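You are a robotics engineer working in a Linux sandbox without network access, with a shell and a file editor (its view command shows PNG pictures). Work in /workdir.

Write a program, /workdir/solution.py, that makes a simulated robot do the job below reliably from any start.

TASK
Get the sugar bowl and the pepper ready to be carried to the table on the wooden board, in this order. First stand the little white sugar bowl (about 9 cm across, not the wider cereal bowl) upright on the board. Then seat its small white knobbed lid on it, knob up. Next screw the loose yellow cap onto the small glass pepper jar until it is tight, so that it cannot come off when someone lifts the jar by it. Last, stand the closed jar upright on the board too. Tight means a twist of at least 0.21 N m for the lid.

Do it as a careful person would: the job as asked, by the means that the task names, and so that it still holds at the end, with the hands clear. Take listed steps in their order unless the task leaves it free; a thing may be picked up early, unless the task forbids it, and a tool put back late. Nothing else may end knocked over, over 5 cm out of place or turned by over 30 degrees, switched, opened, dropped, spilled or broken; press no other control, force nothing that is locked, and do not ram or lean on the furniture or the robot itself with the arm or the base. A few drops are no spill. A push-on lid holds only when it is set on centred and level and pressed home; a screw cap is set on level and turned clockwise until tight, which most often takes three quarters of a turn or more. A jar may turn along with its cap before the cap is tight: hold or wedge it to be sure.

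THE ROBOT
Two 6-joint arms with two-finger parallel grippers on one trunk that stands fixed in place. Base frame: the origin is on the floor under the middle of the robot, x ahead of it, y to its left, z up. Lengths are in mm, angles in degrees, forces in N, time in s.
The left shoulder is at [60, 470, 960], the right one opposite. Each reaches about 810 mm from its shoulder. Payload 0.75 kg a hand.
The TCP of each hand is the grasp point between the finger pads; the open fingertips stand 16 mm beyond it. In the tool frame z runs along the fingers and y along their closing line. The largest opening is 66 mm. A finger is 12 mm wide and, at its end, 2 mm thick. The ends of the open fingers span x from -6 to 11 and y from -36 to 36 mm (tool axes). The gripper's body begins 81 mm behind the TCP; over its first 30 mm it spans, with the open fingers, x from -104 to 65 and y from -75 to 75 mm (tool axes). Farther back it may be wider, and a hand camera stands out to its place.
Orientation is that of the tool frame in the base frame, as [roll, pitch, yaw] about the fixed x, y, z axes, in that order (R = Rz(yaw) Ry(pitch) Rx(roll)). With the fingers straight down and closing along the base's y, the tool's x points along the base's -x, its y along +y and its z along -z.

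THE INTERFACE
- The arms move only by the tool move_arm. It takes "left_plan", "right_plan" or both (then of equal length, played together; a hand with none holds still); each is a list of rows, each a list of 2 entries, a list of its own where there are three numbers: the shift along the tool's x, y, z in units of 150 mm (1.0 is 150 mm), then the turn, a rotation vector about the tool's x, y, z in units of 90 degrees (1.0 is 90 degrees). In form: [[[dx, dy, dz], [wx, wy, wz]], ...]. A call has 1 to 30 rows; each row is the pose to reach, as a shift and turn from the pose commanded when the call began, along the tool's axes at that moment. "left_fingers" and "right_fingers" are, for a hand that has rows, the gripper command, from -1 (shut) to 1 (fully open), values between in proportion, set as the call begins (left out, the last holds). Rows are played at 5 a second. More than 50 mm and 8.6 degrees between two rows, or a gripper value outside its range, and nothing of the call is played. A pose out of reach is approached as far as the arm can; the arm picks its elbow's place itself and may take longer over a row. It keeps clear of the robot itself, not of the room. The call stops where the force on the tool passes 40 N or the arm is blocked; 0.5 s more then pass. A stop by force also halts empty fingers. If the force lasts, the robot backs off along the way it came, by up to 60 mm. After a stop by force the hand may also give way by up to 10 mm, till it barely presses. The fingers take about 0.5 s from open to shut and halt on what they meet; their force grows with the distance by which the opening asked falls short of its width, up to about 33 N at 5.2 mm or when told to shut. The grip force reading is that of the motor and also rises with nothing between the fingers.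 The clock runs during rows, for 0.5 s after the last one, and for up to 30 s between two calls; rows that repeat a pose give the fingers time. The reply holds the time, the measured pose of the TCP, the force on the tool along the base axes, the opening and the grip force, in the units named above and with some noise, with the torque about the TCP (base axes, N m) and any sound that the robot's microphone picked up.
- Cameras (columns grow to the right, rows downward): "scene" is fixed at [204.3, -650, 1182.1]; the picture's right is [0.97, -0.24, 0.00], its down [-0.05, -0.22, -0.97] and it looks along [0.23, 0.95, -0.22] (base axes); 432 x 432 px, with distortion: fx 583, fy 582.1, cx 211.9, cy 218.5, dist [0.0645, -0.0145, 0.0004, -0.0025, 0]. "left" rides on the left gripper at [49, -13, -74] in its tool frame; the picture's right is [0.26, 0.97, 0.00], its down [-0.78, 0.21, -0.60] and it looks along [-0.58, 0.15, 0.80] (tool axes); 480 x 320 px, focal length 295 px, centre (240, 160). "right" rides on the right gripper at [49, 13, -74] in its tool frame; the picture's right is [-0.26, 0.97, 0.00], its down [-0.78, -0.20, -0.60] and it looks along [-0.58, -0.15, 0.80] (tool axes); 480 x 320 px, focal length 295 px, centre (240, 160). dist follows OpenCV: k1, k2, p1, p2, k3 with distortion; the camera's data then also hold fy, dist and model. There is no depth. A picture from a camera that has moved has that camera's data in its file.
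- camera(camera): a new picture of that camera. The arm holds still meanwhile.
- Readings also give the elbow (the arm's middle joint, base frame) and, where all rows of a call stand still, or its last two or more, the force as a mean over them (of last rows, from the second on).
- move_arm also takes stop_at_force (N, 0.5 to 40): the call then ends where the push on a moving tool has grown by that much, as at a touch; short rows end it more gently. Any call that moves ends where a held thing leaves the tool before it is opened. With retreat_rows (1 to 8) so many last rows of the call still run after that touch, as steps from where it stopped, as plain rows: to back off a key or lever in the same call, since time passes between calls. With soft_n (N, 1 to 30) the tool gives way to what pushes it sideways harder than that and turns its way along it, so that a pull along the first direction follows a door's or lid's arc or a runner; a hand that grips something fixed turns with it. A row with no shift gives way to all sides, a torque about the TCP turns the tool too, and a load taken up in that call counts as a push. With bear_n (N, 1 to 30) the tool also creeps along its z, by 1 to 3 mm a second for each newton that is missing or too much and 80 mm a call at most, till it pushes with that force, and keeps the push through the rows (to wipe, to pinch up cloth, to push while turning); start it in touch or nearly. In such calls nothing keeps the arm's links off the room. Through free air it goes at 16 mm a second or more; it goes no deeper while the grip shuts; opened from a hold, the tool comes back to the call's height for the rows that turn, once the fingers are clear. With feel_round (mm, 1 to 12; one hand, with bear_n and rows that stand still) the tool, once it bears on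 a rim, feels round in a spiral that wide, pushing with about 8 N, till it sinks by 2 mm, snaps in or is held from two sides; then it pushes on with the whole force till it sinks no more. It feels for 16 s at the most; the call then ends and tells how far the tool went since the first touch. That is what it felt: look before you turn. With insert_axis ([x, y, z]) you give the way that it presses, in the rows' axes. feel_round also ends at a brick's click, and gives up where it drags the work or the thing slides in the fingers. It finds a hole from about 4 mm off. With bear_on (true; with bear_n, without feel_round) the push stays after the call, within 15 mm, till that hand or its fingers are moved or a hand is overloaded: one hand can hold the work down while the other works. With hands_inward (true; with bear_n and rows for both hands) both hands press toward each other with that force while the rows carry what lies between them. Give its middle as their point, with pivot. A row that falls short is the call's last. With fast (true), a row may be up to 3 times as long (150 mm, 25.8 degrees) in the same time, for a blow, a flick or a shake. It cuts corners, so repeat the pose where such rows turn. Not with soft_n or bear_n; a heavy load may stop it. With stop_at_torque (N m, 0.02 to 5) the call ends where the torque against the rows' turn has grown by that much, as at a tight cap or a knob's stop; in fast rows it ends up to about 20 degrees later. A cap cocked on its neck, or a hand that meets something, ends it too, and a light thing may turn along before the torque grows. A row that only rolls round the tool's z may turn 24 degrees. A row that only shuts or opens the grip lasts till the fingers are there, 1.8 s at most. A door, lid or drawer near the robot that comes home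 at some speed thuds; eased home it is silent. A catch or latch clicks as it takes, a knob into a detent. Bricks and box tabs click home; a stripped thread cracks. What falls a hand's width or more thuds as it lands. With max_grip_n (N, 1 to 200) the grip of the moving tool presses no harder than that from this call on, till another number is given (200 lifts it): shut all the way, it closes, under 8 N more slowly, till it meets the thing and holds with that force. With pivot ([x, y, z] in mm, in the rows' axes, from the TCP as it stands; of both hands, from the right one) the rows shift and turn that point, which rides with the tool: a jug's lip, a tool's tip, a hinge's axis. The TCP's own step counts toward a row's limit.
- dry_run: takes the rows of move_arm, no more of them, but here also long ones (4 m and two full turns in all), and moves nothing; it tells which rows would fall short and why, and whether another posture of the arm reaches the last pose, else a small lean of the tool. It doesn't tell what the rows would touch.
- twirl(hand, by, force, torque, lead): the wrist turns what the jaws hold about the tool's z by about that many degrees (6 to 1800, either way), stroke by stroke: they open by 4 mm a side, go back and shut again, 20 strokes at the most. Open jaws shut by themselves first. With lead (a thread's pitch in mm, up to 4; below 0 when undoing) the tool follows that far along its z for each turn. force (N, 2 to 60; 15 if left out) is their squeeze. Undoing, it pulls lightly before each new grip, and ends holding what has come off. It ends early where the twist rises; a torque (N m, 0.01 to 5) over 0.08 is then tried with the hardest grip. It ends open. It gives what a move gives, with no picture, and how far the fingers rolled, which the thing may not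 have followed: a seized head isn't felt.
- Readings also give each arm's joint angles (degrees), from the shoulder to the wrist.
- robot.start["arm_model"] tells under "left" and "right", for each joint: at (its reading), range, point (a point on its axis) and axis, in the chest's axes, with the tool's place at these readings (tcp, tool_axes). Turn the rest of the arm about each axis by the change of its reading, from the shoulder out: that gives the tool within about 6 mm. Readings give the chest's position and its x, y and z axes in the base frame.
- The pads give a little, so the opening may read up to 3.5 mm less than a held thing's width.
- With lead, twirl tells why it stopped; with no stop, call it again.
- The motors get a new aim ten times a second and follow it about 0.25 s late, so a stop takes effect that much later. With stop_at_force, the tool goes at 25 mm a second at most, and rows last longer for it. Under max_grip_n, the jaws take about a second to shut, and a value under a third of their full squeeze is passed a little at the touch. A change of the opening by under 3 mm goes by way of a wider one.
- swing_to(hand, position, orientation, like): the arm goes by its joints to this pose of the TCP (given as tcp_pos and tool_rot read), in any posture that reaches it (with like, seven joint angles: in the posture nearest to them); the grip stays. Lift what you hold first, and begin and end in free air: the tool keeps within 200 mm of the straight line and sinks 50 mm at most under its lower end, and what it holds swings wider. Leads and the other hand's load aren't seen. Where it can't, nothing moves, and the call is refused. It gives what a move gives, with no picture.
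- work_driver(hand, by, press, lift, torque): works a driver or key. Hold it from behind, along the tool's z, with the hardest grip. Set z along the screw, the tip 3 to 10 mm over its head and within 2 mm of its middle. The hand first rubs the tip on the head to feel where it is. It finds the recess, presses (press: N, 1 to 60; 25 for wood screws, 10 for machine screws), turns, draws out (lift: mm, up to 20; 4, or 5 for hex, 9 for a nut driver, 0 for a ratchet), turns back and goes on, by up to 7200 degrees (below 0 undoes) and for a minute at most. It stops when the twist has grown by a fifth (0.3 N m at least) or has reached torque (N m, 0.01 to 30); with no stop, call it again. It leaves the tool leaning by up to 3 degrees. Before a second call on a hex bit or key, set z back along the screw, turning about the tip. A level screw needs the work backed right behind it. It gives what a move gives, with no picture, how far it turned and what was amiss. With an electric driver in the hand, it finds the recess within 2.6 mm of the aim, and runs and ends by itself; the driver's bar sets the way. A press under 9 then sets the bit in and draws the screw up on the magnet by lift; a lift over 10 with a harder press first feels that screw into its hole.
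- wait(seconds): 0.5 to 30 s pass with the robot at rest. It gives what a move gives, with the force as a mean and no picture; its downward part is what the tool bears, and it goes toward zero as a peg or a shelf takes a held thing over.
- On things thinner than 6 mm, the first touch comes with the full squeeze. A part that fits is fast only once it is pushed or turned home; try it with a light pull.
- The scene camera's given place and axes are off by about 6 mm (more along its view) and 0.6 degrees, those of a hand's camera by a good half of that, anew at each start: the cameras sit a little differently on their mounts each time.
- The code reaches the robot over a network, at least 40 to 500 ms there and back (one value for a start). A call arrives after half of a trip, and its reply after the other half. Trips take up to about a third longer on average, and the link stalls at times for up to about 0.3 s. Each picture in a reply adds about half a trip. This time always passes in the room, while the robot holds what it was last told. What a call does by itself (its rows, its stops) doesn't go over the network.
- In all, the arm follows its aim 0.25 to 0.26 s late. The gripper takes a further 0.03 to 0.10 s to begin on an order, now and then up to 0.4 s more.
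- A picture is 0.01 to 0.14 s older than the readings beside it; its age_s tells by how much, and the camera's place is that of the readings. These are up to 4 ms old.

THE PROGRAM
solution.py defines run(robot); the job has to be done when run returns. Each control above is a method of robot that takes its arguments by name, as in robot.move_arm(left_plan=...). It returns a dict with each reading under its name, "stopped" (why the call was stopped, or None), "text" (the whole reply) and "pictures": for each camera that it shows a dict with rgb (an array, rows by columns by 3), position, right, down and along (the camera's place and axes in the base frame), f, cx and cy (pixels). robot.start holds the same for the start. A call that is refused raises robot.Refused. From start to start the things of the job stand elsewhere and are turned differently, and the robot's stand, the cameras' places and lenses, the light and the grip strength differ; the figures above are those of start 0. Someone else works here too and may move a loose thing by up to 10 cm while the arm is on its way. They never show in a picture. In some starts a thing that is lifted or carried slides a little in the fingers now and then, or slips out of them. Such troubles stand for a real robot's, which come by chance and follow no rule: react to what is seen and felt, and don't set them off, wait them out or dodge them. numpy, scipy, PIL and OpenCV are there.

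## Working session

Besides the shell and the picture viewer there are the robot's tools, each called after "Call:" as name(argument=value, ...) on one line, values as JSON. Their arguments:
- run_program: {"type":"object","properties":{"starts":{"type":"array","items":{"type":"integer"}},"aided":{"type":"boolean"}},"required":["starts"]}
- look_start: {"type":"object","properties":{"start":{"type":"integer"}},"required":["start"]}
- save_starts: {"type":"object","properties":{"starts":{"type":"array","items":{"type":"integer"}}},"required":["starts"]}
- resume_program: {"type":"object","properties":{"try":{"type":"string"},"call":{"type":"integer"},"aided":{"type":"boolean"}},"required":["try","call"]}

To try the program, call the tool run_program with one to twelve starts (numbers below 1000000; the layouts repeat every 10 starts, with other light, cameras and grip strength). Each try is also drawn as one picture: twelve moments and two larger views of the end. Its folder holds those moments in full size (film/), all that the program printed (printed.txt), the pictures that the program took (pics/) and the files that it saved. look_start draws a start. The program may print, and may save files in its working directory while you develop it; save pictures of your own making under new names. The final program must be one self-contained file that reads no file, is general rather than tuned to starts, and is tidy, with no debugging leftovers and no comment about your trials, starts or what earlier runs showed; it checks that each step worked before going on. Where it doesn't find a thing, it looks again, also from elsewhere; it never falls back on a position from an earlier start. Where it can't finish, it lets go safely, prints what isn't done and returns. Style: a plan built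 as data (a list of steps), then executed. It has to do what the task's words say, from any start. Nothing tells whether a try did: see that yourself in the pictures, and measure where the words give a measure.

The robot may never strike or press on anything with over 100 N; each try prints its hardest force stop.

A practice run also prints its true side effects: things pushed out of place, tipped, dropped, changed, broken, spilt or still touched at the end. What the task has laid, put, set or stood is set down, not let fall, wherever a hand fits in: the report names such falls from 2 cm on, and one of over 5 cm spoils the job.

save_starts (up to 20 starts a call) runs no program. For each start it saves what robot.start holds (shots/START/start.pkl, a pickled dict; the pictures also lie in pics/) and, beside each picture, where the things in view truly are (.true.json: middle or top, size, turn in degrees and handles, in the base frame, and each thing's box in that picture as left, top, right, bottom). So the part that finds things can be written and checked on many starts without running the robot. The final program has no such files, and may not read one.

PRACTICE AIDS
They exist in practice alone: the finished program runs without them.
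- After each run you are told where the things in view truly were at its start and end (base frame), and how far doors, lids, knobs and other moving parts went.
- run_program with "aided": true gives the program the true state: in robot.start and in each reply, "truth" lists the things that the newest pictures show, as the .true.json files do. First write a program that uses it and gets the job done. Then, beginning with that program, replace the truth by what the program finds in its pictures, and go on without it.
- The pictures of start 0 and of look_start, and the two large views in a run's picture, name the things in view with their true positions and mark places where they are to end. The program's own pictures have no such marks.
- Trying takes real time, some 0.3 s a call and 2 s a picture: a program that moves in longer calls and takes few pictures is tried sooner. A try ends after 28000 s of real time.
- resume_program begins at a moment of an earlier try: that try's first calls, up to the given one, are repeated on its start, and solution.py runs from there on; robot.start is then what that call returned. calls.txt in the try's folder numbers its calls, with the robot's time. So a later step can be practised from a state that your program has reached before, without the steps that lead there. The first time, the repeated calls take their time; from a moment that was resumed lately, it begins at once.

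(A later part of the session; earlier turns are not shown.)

```bash
cd /workdir && sed -n 1,480p solution.py
```

```text
"""Put the sugar bowl, its lid and the closed pepper jar on the wooden board.

The hand cameras are first calibrated on the counter's speckle, which gives the true pose of each hand.
The things are then found by fitting their outlines in several pictures, and PLAN is carried out step by step.
Lengths are in mm and angles in degrees, in the base frame.
"""
from dataclasses import dataclass, replace
from functools import cached_property, partial
from itertools import cycle, islice, product

import cv2
import numpy as np
from scipy.ndimage import gaussian_filter1d
from scipy.optimize import least_squares
from scipy.spatial.transform import Rotation

UP = np.array([0.0, 0.0, 1.0])


class Trouble(Exception):
    """Something didn't go as planned."""


# ---------------------------------------------------------------- geometry

def turn(vector):
    return Rotation.from_rotvec(vector, degrees=True).as_matrix()


def turn_vector(matrix):
    return Rotation.from_matrix(matrix).as_rotvec(degrees=True)


def tool_axes(heading, tilt=0.0, roll=0.0):
    """Fingers down, swung out by `tilt` toward `heading`, then rolled about themselves."""
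    return Rotation.from_euler("ZYZ", [heading, 180 - tilt, roll], degrees=True).as_matrix()


def direction(heading):
    return np.array([np.cos(np.radians(heading)), np.sin(np.radians(heading)), 0.0])


def lean(axis):
    """The angle between an axis and the vertical."""
    return np.degrees(np.arccos(np.clip(axis[2], -1, 1)))


def span(a, b):
    """The level distance between two points."""
    return np.linalg.norm(np.asarray(a)[..., :2] - np.asarray(b)[..., :2], axis=-1)


def at_height(point, z):
    return np.array([point[0], point[1], z], float)


# ---------------------------------------------------------------- arms

JOINTS = [0, 1, 3, 4, 5, 6]
SLACK = np.array([0.1, 0.5, 0.3, 0.08, 0.2, 0.15])     # how far each joint trails its command
LEAST_ELBOW = 48                                       # a straighter arm reads its own friction as a push
FULL_OPENING = 66.0
HAND_LENGTH = 200.0                                    # from the wrist to the TCP
PRESSING = 20                                          # N; friction alone doesn't read as such an upward force


class Arm:
    """One arm: its kinematics, its calibration and its moves, all in true poses."""

    def __init__(self, robot, name):
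        self.robot, self.name = robot, name
        start = robot.start
        model, chest = start["arm_model"][name], np.array(start["chest position"])
        axes = np.array(model["axis"])[JOINTS]
        self.axes = axes / np.linalg.norm(axes, axis=1, keepdims=True)
        self.points = np.array(model["point"])[JOINTS] + chest
        self.home = np.array(model["at"])[JOINTS]
        self.limits = np.array(model["range"])[JOINTS]
        self.home_tcp = np.array(model["tcp"]) + chest
        self.home_axes = Rotation.from_matrix(np.array(model["tool_axes"]).T).as_matrix()
        self.shoulder = self.points[1]
        self.side = np.sign(self.shoulder[1])
        self.errors = np.zeros(12)      # six joint offsets, then the shift and turn of the camera on its mount
        self.trail = np.zeros(6)        # commanded minus measured joint angles
        self.read(start)
        tcp, tool = self.forward(self.joints)[:2]
        picture = start["pictures"][name]
        camera = Rotation.from_matrix(np.array([picture[k] for k in ("right", "down", "along")]).T).as_matrix()
        self.mount = tool.T @ (picture["position"] - tcp), tool.T @ camera

    def forward(self, joints):
        """The TCP, the tool's axes and the Jacobian at these joint angles."""
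        rotation, shift, axes, points = np.eye(3), np.zeros(3), [], []
        for step, axis, point in zip(turn(self.axes * (joints - self.home)[:, None]), self.axes, self.points):
            axes.append(rotation @ axis)
            points.append(rotation @ point + shift)
            shift = shift + rotation @ (point - step @ point)
            rotation = rotation @ step
        tcp = rotation @ self.home_tcp + shift
        jacobian = np.vstack([np.radians(np.cross(axes, tcp - np.array(points))).T, np.transpose(axes)])
        return tcp, rotation @ self.home_axes, jacobian

    def inverse(self, tcp, tool, seed):
        """The joint angles near `seed` for a pose, and what is left of the pose's error."""
        joints = np.array(seed, float)
        for _ in range(40):
            here, axes, jacobian = self.forward(joints)
            miss = np.r_[tcp - here, turn_vector(tool @ axes.T)]
            if np.abs(miss).max() < 0.01:
                break
            step = np.linalg.solve(jacobian.T @ jacobian + 0.003 * np.eye(6), jacobian.T @ miss)
            joints += step * min(1.0, 20 / np.abs(step).max())
        return joints, np.abs(miss).max()

    def posture(self, tcp, tool):
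        """Motor angles that put the tool truly at this pose with joints to spare, or None."""
        waist = -self.side * self.heading(tcp)
        for wrist in (70, -40):
            joints, miss = self.inverse(tcp, tool, [waist, 20, 80, 0, wrist, 0])
            joints[5] = (joints[5] + 180) % 360 - 180
            inside = np.all((joints > self.limits[:, 0] + 5) & (joints < self.limits[:, 1] - 5))
            if miss < 0.1 and inside and joints[2] >= LEAST_ELBOW and abs(joints[3]) < 80:
                return joints - self.errors[:6]
        return None

    def heading(self, point):
        return np.degrees(np.arctan2(point[1] - self.shoulder[1], point[0] - self.shoulder[0]))

    def facing(self, point, tilt=0.0, roll=0.0):
        """Tool axes at `point` that lie in the arm's own plane."""
        return tool_axes(self.heading(point), tilt, roll)

    def read(self, reply):
        tool = Rotation.from_euler("xyz", reply[self.name + "_tool_rot"], degrees=True).as_matrix()
        seed = np.array(reply[self.name + "_joint angles"])[JOINTS]
        self.joints = self.inverse(np.array(reply[self.name + "_tcp_pos"]), tool, seed)[0]
        self.width = reply[self.name + "_width"]
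        self.force = np.array(reply[self.name + "_wrist_force"])
        self.twist = reply[self.name + "_ft_torque"] @ tool[:, 2]

    def pose(self, joints=None):
        """The true TCP and tool axes at these motor angles (by default the present ones)."""
        return self.forward((self.joints if joints is None else joints) + self.errors[:6])[:2]

    def camera_pose(self, joints, errors):
        tcp, tool = self.forward(joints + errors[:6])[:2]
        return tcp + tool @ (self.mount[0] + errors[6:9]), tool @ turn(errors[9:]) @ self.mount[1]

    def call(self, control, **arguments):
        reply = getattr(self.robot, control)(**arguments)
        self.read(reply)
        return reply

    def check(self, reply):
        if reply["stopped"]:
            raise Trouble(f"the {self.name} hand was {reply['stopped'].split(';')[0]}")

    def notice(self, reply):
        """Read where the arm has been pushed to while its command stood."""
        command = self.joints + self.trail
        self.read(reply)
        self.trail = command - self.joints

    def presses(self):
        return self.force[2] > PRESSING

    def slack(self, joints):
        """The least and the most by which a command may lead each joint; the shoulder's grows with its lever."""
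        tcp, tool = self.forward(joints)[:2]
        least = -SLACK
        least[1] = 0.2 - 0.004 * max(span(tcp - HAND_LENGTH * tool[:, 2], self.shoulder), 200)
        return least, SLACK

    def play(self, path, rest=1, **options):
        """Pass through a list of motor angles, with each joint's slack taken up in the way that it goes."""
        origin, axes = self.forward(self.joints + self.trail)[:2]
        before, trail, rows = self.joints, self.trail, []
        for joints in path:
            least, most = self.slack(joints)
            going = np.abs(joints - before) > 0.05
            trail = np.where(going, np.where(joints > before, most, least), np.clip(trail, least, most))
            before = np.where(going, joints, before)
            tcp, tool = self.forward(before + trail)[:2]
            rows.append([list(axes.T @ (tcp - origin) / 150), list(turn_vector(axes.T @ tool) / 90)])
        rows += rows[-1:] * min(rest, 30 - len(rows))
        start = self.joints
        reply = self.call("move_arm", **{self.name + "_plan": rows}, **options)
        self.trail = np.clip(before + trail - self.joints, least, most)
        if going[1] and abs(self.joints[1] - start[1]) > 0.1:
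            self.trail[1] = trail[1]
        if reply["stopped"]:
            self.trail = np.zeros(6)
        return reply

    def follow(self, path):
        """Play a path of any length; a stop on the way is trouble."""
        for first in range(0, len(path), 28):
            self.check(self.play(path[first:first + 28]))

    def line(self, tcp, tool, step):
        """Motor angles along the straight way to a true pose, easing in and out."""
        origin, axes = self.pose()
        swing = turn_vector(tool @ axes.T)
        count = int(np.ceil(1.3 * max(np.linalg.norm(tcp - origin) / step, np.linalg.norm(swing) / 5, 0.1)))
        joints, path = self.joints + self.errors[:6], []
        for share in ease(count):
            joints, miss = self.inverse(origin + share * (tcp - origin), turn(share * swing) @ axes, joints)
            if miss > 1:
                raise Trouble(f"the way of the {self.name} hand leads out of its reach")
            path.append(joints - self.errors[:6])
        return path

    def through(self, poses, step):
        """Motor angles along a way through some true poses, at an even pace."""
        poses = [self.pose()] + poses
        corners, joints = [], self.joints + self.errors[:6]
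        for tcp, tool in poses:
            joints, miss = self.inverse(tcp, tool, joints)
            if miss > 1:
                raise Trouble(f"the way of the {self.name} hand leads out of its reach")
            corners.append(joints - self.errors[:6])
        rows = np.cumsum([0] + [max(np.linalg.norm(b[0] - a[0]) / step, np.linalg.norm(turn_vector(b[1] @ a[1].T)) / 4)
                                for a, b in zip(poses, poses[1:])])
        stations = rows[-1] * ease(int(1.3 * rows[-1]) + 1)
        return list(np.transpose([np.interp(stations, rows, angles) for angles in np.transpose(corners)]))

    def go(self, tcp, tool=None, step=25, within=None):
        """Move straight to a true pose; with `within`, correct until the TCP is that near or the hand presses."""
        tool = self.pose()[1] if tool is None else tool
        self.follow(self.line(tcp, tool, step))
        for _ in range(8 if within else 0):
            here, axes = self.pose()
            miss = max(span(here, tcp), abs(here[2] - tcp[2]), np.linalg.norm(turn_vector(tool @ axes.T)) / 2)
            if miss <= within or self.presses() and tcp[2] < here[2]:
                break
            self.follow(self.line(tcp, tool, step))

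    def lift(self, height, step=25):
        self.go(self.pose()[0] + height * UP, step=step, within=2.5)

    def sink(self, depth):
        """Go down a little by the shoulder alone, so that the joints' friction can't lead the tool aside."""
        angle = -depth / self.forward(self.joints)[2][2, 1]
        self.follow([self.joints + [0, share * angle, 0, 0, 0, 0] for share in ease(int(depth / 2.5) + 1)])

    def roll(self, angle, **options):
        """Turn the wrist alone; a positive angle is clockwise as the hand sees it."""
        shares = np.linspace(0, 1, int(abs(angle) / 7) + 2)[1:]
        return self.play([self.joints + [0, 0, 0, 0, 0, share * angle] for share in shares], **options)

    def swing(self, tcp, tool):
        """Go by the joints to a true pose, through free air."""
        goal = self.posture(tcp, tool)
        if goal is None:
            raise Trouble(f"the {self.name} hand can't reach {np.round(tcp)}")
        if min(goal[4], self.joints[4]) < 12 and max(goal[4], self.joints[4]) > -12:
            place, axes = self.forward(goal)[:2]        # rows could flip the wrist where it passes straight
            reply = self.call("swing_to", hand=self.name, position=list(place), like=list(np.insert(goal, 2, 0)),
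                              orientation=list(Rotation.from_matrix(axes).as_euler("xyz", degrees=True)))
            self.trail = np.clip(self.trail + goal - self.joints, *self.slack(goal))
            self.check(reply)
            return
        poses = [self.pose(self.joints + share * (goal - self.joints)) for share in np.linspace(0, 1, 6)]
        pace = max(max(np.linalg.norm(b[0] - a[0]) / 30, np.linalg.norm(turn_vector(b[1] @ a[1].T)) / 7)
                   for a, b in zip(poses, poses[1:]))
        self.follow([self.joints + share * (goal - self.joints) for share in ease(int(np.ceil(1.3 * 5 * pace)) + 1)])

    def fingers(self, opening, force=200):
        """Set the opening (0 grips, with at most `force`) and give the opening reached."""
        options = {self.name + "_fingers": 2 * opening / FULL_OPENING - 1, "max_grip_n": force}
        self.call("move_arm", **{self.name + "_plan": [[[0, 0, 0], [0, 0, 0]]] * 5}, **options)
        return self.width


def ease(count):
    """Shares of a way for `count` rows; no row goes over 1.3 times as far as the mean one."""
    share = np.arange(1, count + 1) / count
    return share - 0.29 * np.sin(2 * np.pi * share) / (2 * np.pi)


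# ---------------------------------------------------------------- pictures and calibration

COUNTER_GUESS = 850.0
MAP_ORIGIN, MAP_SIZE = np.array([200, -480]), (520, 1080)      # the counter from above, 1 mm a pixel
PATCH = 11
FINGER = np.array([*product((-3, 8), (0, 2), [17]), *product((-26, 21), (6, 27), [-45])])       # its corners
FINGER_BASE = np.array([*product((-20, 23), (4, 28), (-37, -66))])
ERROR_SPREAD = np.r_[np.tile([0.8, 0.2, 0.2, 2, 2, 3, 3.5, 3.5, 3.5, 0.35, 0.35, 0.35], 2), 3]


class View:
    """A picture of a hand's camera with the camera's true pose."""

    def __init__(self, arm, picture):
        self.arm, self.joints, self.opening, self.rgb = arm, arm.joints, arm.width, picture["rgb"]
        f, cx, cy = picture["f"], picture["cx"] - 0.5, picture["cy"] - 0.5
        self.lens = np.array([[f, 0, cx], [0, f, cy], [0, 0, 1]])
        self.place(arm.errors)
        colour = self.rgb.astype(np.float32)
        self.grey = np.log(colour.mean(2) + 10)
        soft = cv2.blur(colour, (7, 7))
        pale = (soft.mean(2) > 60) & (soft.min(2) > 0.73 * soft.max(2))
        self.pale = cv2.erode(pale.astype(np.uint8), np.ones((5, 5), np.uint8))

    def place(self, errors):
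        self.position, self.axes = self.arm.camera_pose(self.joints, errors)

    def project(self, points):
        local = (points - self.position) @ self.axes @ self.lens.T
        return local[..., :2] / np.maximum(local[..., 2:], 1.0)

    def sample(self, image, points):
        """The values of an image of this view at a list or a table of points."""
        pixels = self.project(points).astype(np.float32)
        table = pixels.reshape(-1, *pixels.shape[-2:])
        return cv2.remap(image, table, None, cv2.INTER_LINEAR).reshape(pixels.shape[:-1])

    def onto(self, pixels, z):
        """Where the rays of these pixels meet the level plane at height z."""
        rays = np.c_[pixels, np.ones(len(pixels))] @ np.linalg.inv(self.lens).T @ self.axes.T
        return self.position + rays * (z - self.position[2]) / rays[:, 2:]

    @cached_property
    def clear(self):
        """Where the hand's own fingers don't hide the room."""
        tcp, tool = self.arm.pose(self.joints)
        fingers = np.zeros(self.grey.shape, np.uint8)
        for side, part in product((-1, 1), (FINGER, FINGER_BASE)):
            corners = tcp + (part + [0, self.opening / 2, 0]) * [1, side, 1] @ tool.T
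            cv2.fillConvexPoly(fingers, cv2.convexHull(self.project(corners).astype(np.int32)), 1)
        return (cv2.dilate(fingers, np.ones((9, 9), np.uint8)) == 0).astype(np.float32)

    @cached_property
    def colour(self):
        """The picture with the counter's grey made 1."""
        counter = self.rgb[(self.pale > 0) & (self.clear > 0)]
        return blurred(self.rgb / np.float32(np.median(counter, 0) if len(counter) > 500 else 150), 0.7)

    @cached_property
    def cues(self):
        """How much each pixel looks like each material, from 0 to 1."""
        red, green, blue = self.colour.transpose(2, 0, 1)
        light, warm = self.colour.mean(2), (red - blue) / (red + 0.05)
        spots = cv2.morphologyEx(blurred(self.grey, 0.6), cv2.MORPH_BLACKHAT, np.ones((5, 5), np.uint8))
        spots = cv2.medianBlur(cv2.blur(spots, (5, 5)), 5)
        spots = spots / np.median(np.r_[spots[(self.pale > 0) & (self.clear > 0)], 0.02])
        yellow = ramp((green - blue) / (red + 0.05), 0.42, 0.55) * ramp(warm, 0.55, 0.7) * ramp(light, 0.2, 0.35)
        neutral = ramp(np.abs(warm), 0.2, 0.12) * ramp(light, 0.35, 0.6)
        brown = ramp(warm, 0.22, 0.34) * ramp(light, 0.35, 0.5) * ramp(green / (red + 0.05), 0.4, 0.5)
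        return {"yellow": yellow, "stone": neutral * ramp(spots, 0.4, 0.7), "china": neutral * ramp(spots, 0.75, 0.35),
                "wood": brown * (1 - yellow), "pepper": np.maximum(ramp(light, 0.65, 0.4), ramp(spots, 2.5, 5))}

    def from_above(self, image, z, reach=2.2):
        """An image of this view laid onto the map at height z, and where it is known."""
        corner = np.r_[MAP_ORIGIN, z] - self.position
        warp = self.lens @ self.axes.T @ np.c_[np.eye(3)[:, :2], corner]
        x, y = np.ogrid[:MAP_SIZE[0], :MAP_SIZE[1]]
        near = np.hypot(x + corner[0], y + corner[1]) < -reach * corner[2]
        ahead = warp[2, 0] * x + warp[2, 1] * y + warp[2, 2] > 30
        flags = cv2.INTER_LINEAR | cv2.WARP_INVERSE_MAP
        inside = cv2.warpPerspective(np.ones(image.shape[:2], np.float32), warp, MAP_SIZE, flags=flags) > 0.99
        return cv2.warpPerspective(image, warp, MAP_SIZE, flags=flags), inside & (near & ahead).T

    def speckle(self, z):
        """The counter's speckle from above, and where whole patches of it show."""
        blur = max(0.3, 0.5 * self.lens[0, 0] / (self.position[2] - z))
        layers, known = self.from_above(np.dstack([blurred(self.grey, blur), self.pale]), z)
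        mask = (known & (layers[..., 1] > 0.99)).astype(np.float32)
        fine = blurred(layers[..., 0], 0.8)
        coarse = blurred(fine * mask, 4) / (blurred(mask, 4) + 1e-6)
        return (fine - coarse) * mask, cv2.erode(mask, np.ones((2 * PATCH + 1,) * 2, np.uint8), borderValue=0) > 0


def blurred(image, width):
    return cv2.GaussianBlur(image, (0, 0), width)


def ramp(value, none, full):
    return np.clip((value - none) / (full - none), 0, 1)


def peak_offset(before, peak, after):
    return (before - after) / (2 * (before + after - 2 * peak) - 1e-9)


def match_speckle(first, second, radius):
    """Pairs of map points that show the same speckle in two views from above, or None."""
    both, edge = first[1] & second[1], PATCH + radius + 1
    both[:edge] = both[-edge:] = both[:, :edge] = both[:, -edge:] = False
    step = int(max(7, np.sqrt(both.sum() / 70)))
    pairs = []
    for y, x in np.argwhere(both[::step, ::step]) * step:
        patch, field = (image[y - r:y + r + 1, x - r:x + r + 1]
                        for image, r in ((first[0], PATCH), (second[0], PATCH + radius)))
        likeness = cv2.matchTemplate(field, patch, cv2.TM_CCOEFF_NORMED)
        _, best, _, (i, j) = cv2.minMaxLoc(likeness)
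        if best > 0.55 and 0 < min(i, j) and max(i, j) < 2 * radius:
            pairs.append([[x, y], [x + i - radius + peak_offset(*likeness[j, i - 1:i + 2]),
                                   y + j - radius + peak_offset(*likeness[j - 1:j + 2, i])]])
    if len(pairs) < 12:
        return None
    pairs = np.array(pairs, float)
    agree = cv2.findHomography(pairs[:, 0], pairs[:, 1], cv2.RANSAC, 1.5 if radius > 5 else 0.7)[1]
    return pairs[agree.ravel() > 0] + MAP_ORIGIN if agree is not None and agree.sum() >= 12 else None


def calibrate(arms, views, counter):
    """Fit the arms' errors and the counter's height so that all views agree on the speckle.

    Gives the height and the typical disagreement in pixels."""
    def apply(values):
        for arm, errors in zip(arms, values[:24].reshape(2, 12)):
            arm.errors = errors.copy()
        for view in views:
            view.place(view.arm.errors)
        return COUNTER_GUESS + values[24]

    def disagreement(values):
        z = apply(values)
        return [(b.project(a.onto(in_a, z)) - in_b).ravel() for a, b, in_a, in_b in matches]

    def cost(values):
        misses = np.concatenate(disagreement(values))
        weight = np.sqrt(6 * len(views) / len(misses)) / 0.3       # a view's points share its reading's noise
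        return np.r_[weight * misses / np.sqrt(1 + np.abs(misses) / 0.7), values / ERROR_SPREAD]

    values = np.r_[arms[0].errors, arms[1].errors, counter - COUNTER_GUESS]
    for radius in (36, 12, 3):
        z = apply(values)
        speckles, matches = [view.speckle(z) for view in views], []
        for i, j in zip(*np.triu_indices(len(views), 1)):
            pairs = match_speckle(speckles[i], speckles[j], radius)
            if pairs is not None:
                points = np.dstack([pairs, np.full(pairs.shape[:2], z)])
                matches.append((views[i], views[j], views[i].project(points[:, 0]), views[j].project(points[:, 1])))
        if not all(any(view.arm is arm for pair in matches for view in pair[:2]) for arm in arms):
            return counter, np.inf
        values = least_squares(cost, values, x_scale=ERROR_SPREAD, max_nfev=12).x
    return apply(values), np.median(np.abs(np.concatenate(disagreement(values))))


# ---------------------------------------------------------------- finding things

class Shape:
    """A round thing, from the (radius, height) corners of its section and the material of some discs in it.

    It counts as seen where the share `least_match` of its outline shows."""

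    def __init__(self, name, material, least_match, discs, corners):
        self.name, self.material, self.discs, self.least_match = name, material, discs, least_match
        corners = np.array(corners, float)
        self.radius, self.height = corners.max(0)
        along = np.r_[0, np.cumsum(np.linalg.norm(np.diff(corners, axis=0), axis=1))]
        stations = np.arange(0, along[-1], 0.5)
        r, z = (gaussian_filter1d(np.interp(stations, along, values), 1, mode="nearest") for values in corners.T)
        slope = np.arctan2(-np.gradient(r), np.gradient(z))[:, None]
        angle = np.radians(np.arange(0, 361, 3))
        ring = np.stack([np.cos(angle), np.sin(angle), 0 * angle], -1)
        self.points = r[:, None, None] * ring + z[:, None, None] * UP
        self.normals = np.cos(slope)[..., None] * ring + np.sin(slope)[..., None] * UP
        self.solid = cv2.fillPoly(np.zeros((440, 440), np.uint8), [np.round(4 * np.c_[r, z + 1]).astype(np.int32)], 1)

    def outline(self, eye):
        """The points and normals of the edges that show from `eye`, all in the shape's own axes."""
        surface = np.concatenate([self.points, self.normals], -1)
        facing = np.sum(self.normals * (eye - self.points), -1)
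        found = []
        for a, b in ((np.s_[:-1], np.s_[1:]), (np.s_[:, :-1], np.s_[:, 1:])):
            turns = facing[a] * facing[b] < 0
            share = (facing[a][turns] / (facing[a][turns] - facing[b][turns]))[:, None]
            found.append(surface[a][turns] * (1 - share) + surface[b][turns] * share)
        found = np.vstack(found)
        found = found[np.unique(np.round(found[:, :3] / 2.5), axis=0, return_index=True)[1]]
        points, normals = found[:, :3], found[:, 3:]
        rays = (eye - points) / np.linalg.norm(eye - points, axis=1, keepdims=True)
        way = (points + 0.5 * normals)[:, None] + rays[:, None] * np.arange(1, 100, 1.5)[:, None]
        cells = np.clip(np.round(4 * np.array([way[..., 2] + 1, span(way, [0, 0])])).astype(int), 0, 439)
        shows = ~self.solid[cells[0], cells[1]].any(1)
        return points[shows], normals[shows]
```

```bash
cd /workdir && sed -n 480,960p solution.py
```

```text
BOWL = Shape(
    "sugar bowl", "china", least_match=0.35, discs=[(44.5, 36), (39, 62.5), (34, 62.5)],
    corners=[(0, 0), (27, 0), (29, 4), (36, 12), (42, 22), (44.5, 33), (43.5, 42), (40.5, 51), (37.6, 57), (38.5, 60),
             (39, 62.5), (38, 64.3), (36.5, 65), (35, 64.3), (34, 62.5), (33.5, 58), (36.5, 50), (40.5, 33), (38, 23),
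             (25, 7), (0, 6)])
LID = Shape(
    "sugar bowl's lid", "china", least_match=0.55, discs=[(39.2, 8.5), (9.7, 31.5)],
    corners=[(0, 0), (32, 0), (32, 7), (38.5, 7), (39.2, 8.5), (38.5, 10), (26, 14.5), (9, 18), (5.3, 21), (5.3, 25),
             (8.5, 28), (9.7, 31.5), (8.3, 34.5), (5, 35.7), (0, 36)])
JAR = Shape(
    "pepper jar", "pepper", least_match=0.3, discs=[(21.5, 68), (17, 90), (16, 99)],
    corners=[(0, 0), (21.5, 0), (21.5, 72), (20, 77), (17, 81), (17, 96), (16, 100), (13.7, 100), (13.7, 74.5),
             (19.5, 66), (19.5, 60), (0, 60)])
CAP = Shape(
    "yellow cap", "yellow", least_match=0.42, discs=[(19.3, 17), (19.3, 3)],
    corners=[(0, 0), (19.3, 0), (19.3, 17), (18.3, 18), (0, 18)])
CLOSED_JAR = Shape(
    "closed pepper jar", "pepper", least_match=0.28, discs=[(21.5, 68)],
    corners=[(0, 0), (21.5, 0), (21.5, 70), (20, 75), (17, 79), (17, 85.5), (19.3, 85.5), (19.3, 102.5), (18.3, 103.5),
             (0, 103.5)])
CEREAL_BOWL = Shape(
    "cereal bowl", "china", least_match=0.33, discs=[(75, 67), (71, 67)],
    corners=[(0, 0), (35, 0), (58, 22), (70, 45), (75, 67), (73, 68), (71, 66), (66, 45), (54, 24), (32, 6), (0, 5)])
JARS = (JAR, CLOSED_JAR)


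@dataclass
class Pose:
    """Where a round thing is: the middle of its foot, its axis, and the share of its outline that was seen there."""
    foot: np.ndarray
    axis: np.ndarray
    match: float = 0.0

    def at(self, height):
        return self.foot + height * self.axis

    def axes(self):
        """The shortest turn from upright into this pose."""
        heading = np.degrees(np.arctan2(self.axis[1], self.axis[0]))
        return Rotation.from_euler("ZYZ", [heading, lean(self.axis), -heading], degrees=True).as_matrix()

    def stands(self):
        return lean(self.axis) < 8

    def lies(self):
        return lean(self.axis) > 55


def edge_evidence(view, shape, pose, pivot, reach):
    """For each point of the outline: how edge-like the picture is across it, every half pixel up to `reach`
    on both sides, and how far the point moves across for a shift or a tilt of the shape."""
    axes = pose.axes()
    points, normals = shape.outline((view.position - pose.foot) @ axes)
    points, normals = pose.foot + points @ axes.T, normals @ axes.T
    if not len(points):
        return np.zeros((0, 4 * reach + 1)), np.zeros((0, 5))
    pixels = view.project(points)
    along = view.project(points + 0.1 * np.cross(normals, points - view.position) / 100) - pixels
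    along /= np.linalg.norm(along, axis=1, keepdims=True) + 1e-9
    across = along @ [[0, 1], [-1, 0]]
    moves = list(np.eye(3)) + [np.radians(np.cross(axis, points - pivot)) for axis in axes.T[:2]]
    rates = np.transpose([np.sum((view.project(points + move) - pixels) * across, 1) for move in moves])
    grid = (pixels[:, None, None] + across[:, None, None] * np.arange(-reach - 1, reach + 1.1, 0.5)[:, None, None]
            + along[:, None, None] * np.arange(-3.0, 4, 1.5)[:, None]).astype(np.float32)
    layers = np.dstack([np.log(view.colour + 0.1), view.clear])
    strips = cv2.remap(layers, grid.reshape(len(grid), -1, 2), None, cv2.INTER_LINEAR)
    strips = strips.reshape(*grid.shape[:3], 4).mean(2)
    known = np.minimum(strips[:, 4:, 3], strips[:, :-4, 3]) > 0.99
    step = np.linalg.norm(strips[:, 4:, :3] - strips[:, :-4, :3], axis=-1)
    strength = step / (step + 0.2)
    usual = np.sum(strength * known, 1, keepdims=True) / np.maximum(known.sum(1, keepdims=True), 1)
    keep = known[:, 2 * reach] & ((points - view.position) @ view.axes[:, 2] > 20)
    return ((strength - usual) * known)[keep], rates[keep]


def fit(shape, views, pose, spread, pivot=0.0):
    """The pose near `pose` whose outline lies best on the views' edges.

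    `spread` tells how far it may be off: along x, y, z and tilted in two ways, round its axis' point at `pivot`."""
    spread, random, moved = np.array(spread, float), np.random.default_rng(0), np.zeros(5)
    for reach, scale in ((24, 1.0), (8, 0.3), (8, 0.1)):
        centre = pose.at(pivot)
        evidence, rates = map(np.vstack, zip(*(edge_evidence(view, shape, pose, centre, reach) for view in views)))
        if len(rates) < 25:
            return Pose(pose.foot, pose.axis)
        rows, best, width = np.arange(len(rates)), np.zeros(5), scale * spread
        for blur in np.geomspace(6 * scale + 0.5, 0.5, 6):
            smooth = gaussian_filter1d(evidence, blur, axis=1)
            smooth[:, [0, -1]] = 0
            trials = best + width * random.normal(size=(400, 5))
            cells = np.clip(np.round(2 * (trials @ rates.T + reach)).astype(int), 0, 4 * reach)
            score = smooth[rows, cells].sum(1) - 0.3 * np.sum(((moved + trials) / (spread + 1e-9)) ** 2, 1)
            elite = trials[np.argsort(score)[-16:]]
            best, width = elite.mean(0), np.maximum(elite.std(0), 0.4 * width)
        moved += best
        axis = pose.axes() @ turn([*best[3:], 0]) @ UP
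        pose = Pose(centre + best[:3] - pivot * axis, axis)
    peaks = evidence.argmax(1) / 2 - reach - rates @ best
    return Pose(pose.foot, pose.axis, np.sum((np.abs(peaks) < 1.5) & (evidence.max(1) > 0.08)) / max(len(peaks), 80))


def shows_jar(view, pose):
    """Whether a view from the side has dark pepper at the jar's place, and a glinting neck or the cap over it."""
    near = np.degrees(np.arctan2(*(view.position - pose.foot)[1::-1]))
    front = np.array([direction(near + angle) for angle in range(-50, 51, 5)])
    detail = cv2.blur(np.abs(blurred(view.grey, 0.8) - blurred(view.grey, 2.5)), (5, 5))
    bands = ((21, range(57, 67), view.colour.mean(2) < 0.57),
             (16, range(80, 99, 2), (detail > 0.02) | (view.cues["yellow"] > 0.5)))
    for radius, heights, looks_right in bands:
        band = np.array([pose.at(height) + radius * front for height in heights])
        share = view.sample(looks_right * view.clear, band).mean()
        if share < 0.42:
            return False
    return True


def track(shape, pose, before, after):
    """Where the pattern of a held thing has slid from `pose` in the view `before` to the same hand's view `after`.

    It may slide between the fingers and swing about their closing line."""
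    tcp, tool = before.arm.pose(before.joints)
    points, normals = (part[::3].reshape(-1, 3) @ pose.axes().T for part in (shape.points, shape.normals))
    points += pose.foot
    rays = (before.position - points) / np.linalg.norm(before.position - points, axis=1, keepdims=True)
    points = points[(np.sum(rays * normals, 1) > 0.25) & (before.sample(before.clear, points) > 0.99)]

    def moved(points, motions):
        swings = turn(motions[:, 2:] * tool[:, 1])
        return tcp + (points - tcp) @ swings.transpose(0, 2, 1) + (motions[:, :2] @ tool.T[::2])[:, None]

    random, best, width = np.random.default_rng(0), np.zeros(3), np.array([8.0, 6, 12])
    for blur in np.geomspace(6, 1.5, 6):
        first, second = (blurred(view.grey, blur) - blurred(view.grey, 3 * blur) for view in (before, after))
        motions = best + width * random.normal(size=(400, 3))
        known, seen = before.sample(first, points), before.sample(second * after.clear, moved(points, motions))
        likeness = seen @ known / (np.linalg.norm(seen, axis=1) * np.linalg.norm(known) + 1e-9)
        elite = motions[np.argsort(likeness)[-16:]]
        best, width = elite.mean(0), np.maximum(elite.std(0), 0.4 * width)
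    foot, top = moved(np.array([pose.foot, pose.at(1)]), best[None])[0]
    return Pose(foot, top - foot, likeness.max())


def summed_map(views, z, material):
    """Layers of the map at height z, summed over the views: the material, two for the edges' direction, and a count."""
    total = 0
    for view in views:
        layers = np.dstack([view.cues[material], np.log(view.colour[..., 2] + 0.1), view.clear])
        layers, known = view.from_above(layers.astype(np.float32), z)
        known = cv2.erode((known & (layers[..., 2] > 0.99)).astype(np.float32), np.ones((5, 5), np.uint8))
        gx, gy = (cv2.Sobel(blurred(layers[..., 1], 0.8), -1, *order, scale=1 / 8) for order in ((1, 0), (0, 1)))
        size = gx * gx + gy * gy + 0.03 ** 2
        total += np.dstack([layers[..., 0], (gx * gx - gy * gy) / size, 2 * gx * gy / size, known]) * known[..., None]
    return total


def likely_places(shape, views, level, area, count=2):
    """The places in an area at which the views best show the shape's circles, filled with its material."""
    def mean(layer, kernel, size):
        return cv2.filter2D(layer, -1, kernel) / (cv2.filter2D(seen, -1, size) + 0.5 * size.sum())

    y, x = np.mgrid[-80:81, -80:81].astype(np.float32)
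    distance, angle, filled, edged = np.hypot(x, y), np.arctan2(y, x), 0, 0
    for radius, height in shape.discs:
        material, even, odd, seen = summed_map(views, level + height, shape.material).transpose(2, 0, 1)
        disc, ring = (distance < radius).astype(np.float32), np.exp(-(distance - radius) ** 2 / 3)
        filled += mean(material, disc, disc)
        edged += mean(even, ring * np.cos(2 * angle), ring) + mean(odd, ring * np.sin(2 * angle), ring)
    score, places = filled * edged * area, []
    for _ in range(count):
        place = cv2.minMaxLoc(score)[3]
        places.append(np.r_[place + MAP_ORIGIN, level])
        cv2.circle(score, place, 12, 0, -1)
    return places


def extent(views, material, z):
    """The part of the map covered by the largest level surface of a material at height z."""
    cue, _, _, seen = summed_map(views, z, material).transpose(2, 0, 1)
    mask = (cv2.blur(cue, (9, 9)) > 0.6 * cv2.blur(seen, (9, 9)) + 0.1).astype(np.uint8)
    mask = cv2.morphologyEx(mask, cv2.MORPH_OPEN, np.ones((25, 25), np.uint8))
    outlines = cv2.findContours(mask, cv2.RETR_EXTERNAL, cv2.CHAIN_APPROX_SIMPLE)[0]
    surface = np.zeros_like(mask)
    if outlines:
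        cv2.fillConvexPoly(surface, cv2.convexHull(max(outlines, key=cv2.contourArea)), 1)
    return surface > 0


# ---------------------------------------------------------------- handling

BOARD_THICKNESS = 22
WORKING_DEPTH = 270     # from the counter's front edge; other things stand behind that
MARGIN = 16             # what hands and loads keep sideways from other things
LEG = 14                # how many centimetres a thing is carried between two looks at it
EMPTY_WIDTH = 1         # the most that shut fingers read with nothing between them
MOST_TILT = 87          # a hand that is tilted more would land on its camera
SLIDES, SWINGS = (0, 6, 12), (0, -15, 15, -35, 35)      # by which a thing may move in the fingers
FAR_SLIDE = 22          # takes the fingers from a jar's body to its neck
MAP = np.dstack(np.meshgrid(*(MAP_ORIGIN[i] + np.arange(MAP_SIZE[i]) for i in range(2))))


def box(xs, ys, zs):
    edges = (np.linspace(*ends, int(np.ptp(ends) / 15) + 2) for ends in (xs, ys, zs))
    return np.stack(np.meshgrid(*edges), -1).reshape(-1, 3)


BODY = np.vstack([box((35, 65), (-35, 35), (-95, -62)), box((-25, 35), (-75, 75), (-110, -81)),
                  box((-110, -25), (-25, 25), (-120, -94)), box((-35, 35), (-40, 40), (-230, -125))])


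def hand_points(opening):
    """Points all over the hand, in the tool's axes."""
    finger = np.vstack([FINGER[:4] + share * (FINGER[4:] - FINGER[:4]) for share in np.linspace(0, 1.6, 9)])
    return np.vstack([BODY] + [(finger + [0, opening / 2, 0]) * [1, side, 1] for side in (-1, 1)])


OPEN_HAND = hand_points(FULL_OPENING)


@dataclass(frozen=True)
class Grip:
    """A way to pinch and carry a thing."""
    height: float       # of the pinch over the thing's foot
    offsets: tuple      # of the pinch from the thing's axis, along the closing line
    pad: tuple          # the place of the pinch in the tool's axes
    tilts: tuple        # of the hand, the best first
    swivels: tuple      # of the hand out of the arm's plane, the best first
    opening: float      # on the way in and out
    widths: tuple       # between which the fingers halt on it
    clearance: float    # under it on the way
    pace: float         # on the way, in mm a row
    blur: float = 0.0   # a slide that seems smaller than this isn't believed


SOME_SWIVELS = (0, 15, -15, 30, -30, 45, -45)
MOST_SWIVELS = SOME_SWIVELS + (60, -60, 90, -90, 120, -120)
ALL_SWIVELS = sorted(range(-165, 181, 15), key=abs)
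RIM_GRIP = Grip(58, (-36.3, 36.3), (2.5, 0, 7), (15, 25, 35, 45, 52), SOME_SWIVELS, 30, (1, 12), 22, 10)
KNOB_GRIP = Grip(31.5, (0,), (2.5, 0, 7), (10, 20, 30, 40, 50, 60), SOME_SWIVELS, 44, (13, 21), 18, 10)
JAR_GRIP = Grip(62, (0,), (2.5, 0, 5), (85, 75, 65, 55), SOME_SWIVELS, 66, (36, 45), 25, 5)
CAP_GRIP = Grip(11, (0,), (0, 0, 10), (0, 15, 30, 45), MOST_SWIVELS, 60, (33, 41), 14, 8, 2.5)
GRIPS = {BOWL: RIM_GRIP, LID: KNOB_GRIP, JAR: JAR_GRIP, CLOSED_JAR: JAR_GRIP, CAP: CAP_GRIP}


def look_up(layer, points):
    """A map's values under some points."""
    cells = np.clip(np.round(points[..., :2] - MAP_ORIGIN), 0, np.array(MAP_SIZE) - 1).astype(int)
    return layer[cells[..., 1], cells[..., 0]]


def headroom(terrain, points):
    """How far the points could sink before one of them touches the terrain."""
    return np.min(points[..., 2] - look_up(terrain, points), axis=-1)


def inset(area):
    """How far each point of the map lies inside an area."""
    return cv2.distanceTransform(area.astype(np.uint8), cv2.DIST_L2, 5)


class Counter:
    """What is known of the counter: its height and front edge, the board's area on the map and each thing's pose."""

    def __init__(self):
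        self.level, self.front, self.board, self.poses, self.hands = COUNTER_GUESS, None, None, {}, []
        self.doubts = []        # the places at which a hand didn't see what it came for

    def working_area(self):
        return (MAP[..., 0] > self.front) & (MAP[..., 0] < self.front + WORKING_DEPTH) | self.board

    def surface(self, point):
        return self.level + BOARD_THICKNESS * float(look_up(self.board, point))

    def ceiling(self):
        """A height well over all the things."""
        return max([self.level + 140] + [pose.foot[2] + shape.height + 32 for shape, pose in self.poses.items()])

    def heights(self, *ignored):
        """The height of the board and of the things at each point of the map."""
        heights = (self.level + BOARD_THICKNESS * self.board).astype(np.float32)
        for shape, pose in self.poses.items():
            if shape not in ignored:
                under = span(MAP, pose.foot) < shape.radius
                heights[under] = np.maximum(heights[under], pose.foot[2] + shape.height)
        return heights

    def terrain(self, hand, *ignored):
        """The height that a hand has to keep over each point of the map."""
        heights = self.heights(*ignored)
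        for other in self.hands:
            if other is not hand and other.held:
                tcp, tool = other.pose()
                points = tcp + hand_points(other.width) @ tool.T
                cells = np.clip(np.round(points[:, :2] - MAP_ORIGIN), 0, np.array(MAP_SIZE) - 1).astype(int)
                np.maximum.at(heights, (cells[:, 1], cells[:, 0]), points[:, 2])
        return cv2.dilate(heights, cv2.getStructuringElement(cv2.MORPH_ELLIPSE, (2 * MARGIN + 1,) * 2))

    def spots(self, shape, on_board, cost):
        """The places at which a thing has room to stand, those of least `cost` first."""
        level = self.level + BOARD_THICKNESS * on_board
        room = inset(self.working_area() & (np.abs(self.heights(shape) - level) < 1))
        places = MAP[::15, ::15][room[::15, ::15] > shape.radius + 30]
        return [at_height(place, level) for place in places[np.argsort(cost(places))]]


class Hand(Arm):
    """An arm that looks at, takes, carries and sets down the things on the counter."""

    def __init__(self, robot, name, counter):
        super().__init__(robot, name)
        self.counter = counter
        self.held = self.hold = None        # the shape in the fingers, and its pose in the tool's axes
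        self.gap = None                     # between the fingers at the last look at it
        self.first_sight = None             # of a jar in the fingers: the view and its pose in it
        self.unsure = 0                     # how much higher it may hang than is assumed
        counter.hands.append(self)

    # -------- moving the empty hand

    def free_height(self, tool):
        """The TCP's height at which the whole hand is over everything."""
        return self.counter.ceiling() - (OPEN_HAND @ tool[2]).min()

    def above(self, tcp, tool, extra=0):
        """The point raised over everything, and drawn toward the shoulder as far as the arm needs it."""
        tcp, back = at_height(tcp, max(tcp[2], self.free_height(tool) + extra)), -direction(self.heading(tcp))
        return next((tcp + d * back for d in range(0, 150, 10) if self.posture(tcp + d * back, tool) is not None), tcp)

    def rise(self, extra=0):
        tcp, tool = self.pose()
        if tcp[2] < self.free_height(tool) + extra - 8:
            self.go(self.above(tcp, tool, extra), step=30)

    def travel(self, tcp, tool):
        """Go over everything to a pose; the more the hand tilts on the way, the lower its fingers swing."""
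        extra = 70 * (abs(lean(-tool[:, 2]) - lean(-self.pose()[1][:, 2])) / 90) ** 2
        self.rise(extra)
        high = self.above(tcp, tool, extra)
        self.swing(high, tool)
        if np.linalg.norm(high - tcp) > 5:
            self.go(tcp, tool)

    def park(self):
        tcp = np.array([280, 400 * self.side, self.counter.level + 250])
        if np.linalg.norm(self.pose()[0] - tcp) > 25:
            self.travel(tcp, self.facing(tcp))

    # -------- looking

    def look(self):
        return View(self, self.robot.camera(camera=self.name)["pictures"][self.name])

    def look_around(self, point):
        """Views of a point through the open fingers, from three sides; beside a busy hand, the fingers stay over it."""
        views, crowded = [], any(hand.held for hand in self.counter.hands)
        for roll in (-55, 55, 0):
            for tilt in (0, 15, 30, 45, 60):
                tool = self.facing(point, tilt, roll)
                sight = UP * 100 if crowded else tool @ self.mount[0]
                tcp = point + sight * max((self.free_height(tool) - point[2]) / max(sight[2], 1), 0.3)
                if span(tcp, point) < 250 and self.posture(tcp, tool) is not None:
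                    self.travel(tcp, tool)
                    views.append(self.look())
                    break
        if not views:
            raise Trouble(f"the {self.name} hand can't look at {np.round(point)}")
        return views

    # -------- taking

    def pinch(self, grip, pose, tilt, swivel, offset):
        """The hand's pose for a pinch; it leans with the thing."""
        point = pose.at(grip.height)
        tool = pose.axes() @ tool_axes(self.heading(point) + swivel, tilt)
        return point + tool @ ([0, offset, 0] - np.array(grip.pad)), tool

    def pinches(self, grip, pose, terrain):
        """The (tilt, swivel, offset) with which the hand can come in to a thing and lift it, the best first."""
        swivels = ALL_SWIVELS if pose.lies() else grip.swivels
        choices = sorted((i + j + k / 2, tilt, swivel, offset) for i, tilt in enumerate(grip.tilts)
                         for j, swivel in enumerate(swivels) for k, offset in enumerate(grip.offsets))
        way_in = np.vstack([hand_points(grip.opening) - [0, 0, back] for back in (0, 30, 60)])
        for _, *choice in choices:
            tcp, tool = self.pinch(grip, pose, *choice)
            if headroom(terrain, tcp + way_in @ tool.T) > 1 and self.posture(tcp + 30 * UP, tool) is not None:
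                yield choice

    def way(self, shape, grip, goals):
        """The first goal to which this hand can move a thing, the pinch for it and the swivel there; or None."""
        terrain = self.counter.terrain(self, shape)
        firsts = list(self.pinches(grip, self.counter.poses[shape], terrain))
        for goal in islice(goals, 25 if firsts else 0):
            for first, last in product(firsts, self.pinches(grip, Pose(goal, UP), terrain)):
                if first[::2] == last[::2]:
                    return goal, first, last[1]
        return None

    def confirm(self, shape, pose):
        """The pose of a thing in front of the fingers, which must still be at its place."""
        view = self.look()
        if shape in JARS and pose.stands():     # its glass shows too faintly from the side for a fit
            seen = pose if shows_jar(view, pose) else None
        else:
            seen = fit(shape, [view], pose, [3, 3, 2, 0, 0])
            seen = seen if seen.match > shape.least_match else None
        found_again = any(span(pose.foot, place) < 5 for place in self.counter.doubts)
        if seen is None and not found_again:
            self.counter.doubts.append(pose.foot)
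            raise Trouble(f"the {shape.name} isn't where it was")
        return seen or pose

    def take(self, shape, grip, pinch):
        """Look at a thing from close by, then pinch it."""
        pose = self.counter.poses[shape]
        tcp, tool = self.pinch(grip, pose, *pinch)
        self.travel(tcp - 60 * tool[:, 2], tool)
        for back, opening in ((60, FULL_OPENING), (28, grip.opening)):
            self.go(tcp - back * tool[:, 2], tool, within=3)
            if abs(self.width - opening) > 3:
                self.fingers(opening)
            seen = self.confirm(shape, pose)
        tcp += seen.foot - pose.foot
        self.go(tcp, tool, step=8, within=1.5)
        self.hold_at(seen)
        self.held, self.unsure = shape, 0
        self.gap = self.fingers(0)
        if not grip.widths[0] < self.width < grip.widths[1]:
            self.let_go()
            raise Trouble(f"the {self.name} hand missed the {shape.name}")
        if shape in JARS:
            self.first_sight = self.look(), self.load()

    # -------- carrying

    def hold_at(self, pose, joints=None):
        tcp, tool = self.pose(joints)
        self.hold = Pose((pose.foot - tcp) @ tool, pose.axis @ tool)

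    def load(self, joints=None):
        """The pose of the held thing."""
        tcp, tool = self.pose(joints)
        return Pose(tcp + tool @ self.hold.foot, tool @ self.hold.axis)

    def check_load(self):
        """See how the held thing lies in the fingers now."""
        shape, grip, joints = self.held, GRIPS[self.held], self.joints
        if shape in JARS:
            view, first_pose = self.first_sight
            pose, joints = track(shape, first_pose, view, self.look()), view.joints
            self.unsure = 0 if pose.match > 0.45 else FAR_SLIDE
            if self.unsure:     # it has slid too far to be followed
                pose = Pose(first_pose.at(-FAR_SLIDE), first_pose.axis, 1.0)
        elif shape is BOWL and self.width < self.gap - 0.6:
            # The fingers have slid toward its thin lip. One view doesn't tell how far, so allow for the most.
            pose = replace(self.load(), foot=self.load().foot - max(SLIDES) * UP, match=1.0)
        else:
            views, spread = [self.look()], [3, 3, 3, 5, 5]
            pose = fit(shape, views, self.load(), spread, grip.height)
            if shape is not BOWL and pose.match < 0.6 * shape.least_match:
                pose = max((fit(shape, views, guess, spread, grip.height) for guess in self.slips()),
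                           key=lambda pose: pose.match)
        before, self.gap = self.load(joints), self.width
        if pose.match > 0.3 and max(np.linalg.norm(pose.at(h) - before.at(h)) for h in (0, 25)) > grip.blur:
            self.hold_at(pose, joints)

    def slips(self):
        """Poses to which the held thing may have slid down, or swung about the fingers' closing line."""
        (tcp, tool), pose = self.pose(), self.load()
        pinch = tcp + tool @ GRIPS[self.held].pad
        for slide, angle in product(SLIDES, SWINGS):
            swing = turn(angle * tool[:, 1])
            yield Pose(pinch + swing @ (pose.foot - pinch) - slide * UP, swing @ pose.axis)

    def swivel(self):
        """How far the hand is turned out of the arm's plane."""
        tool = self.pose()[1]
        return (np.degrees(np.arctan2(-tool[0, 1], tool[1, 1])) - self.heading(self.load().foot) + 180) % 360 - 180

    def holding_at(self, foot, swivel):
        """The pose of the hand in which the held thing stands upright at `foot`."""
```

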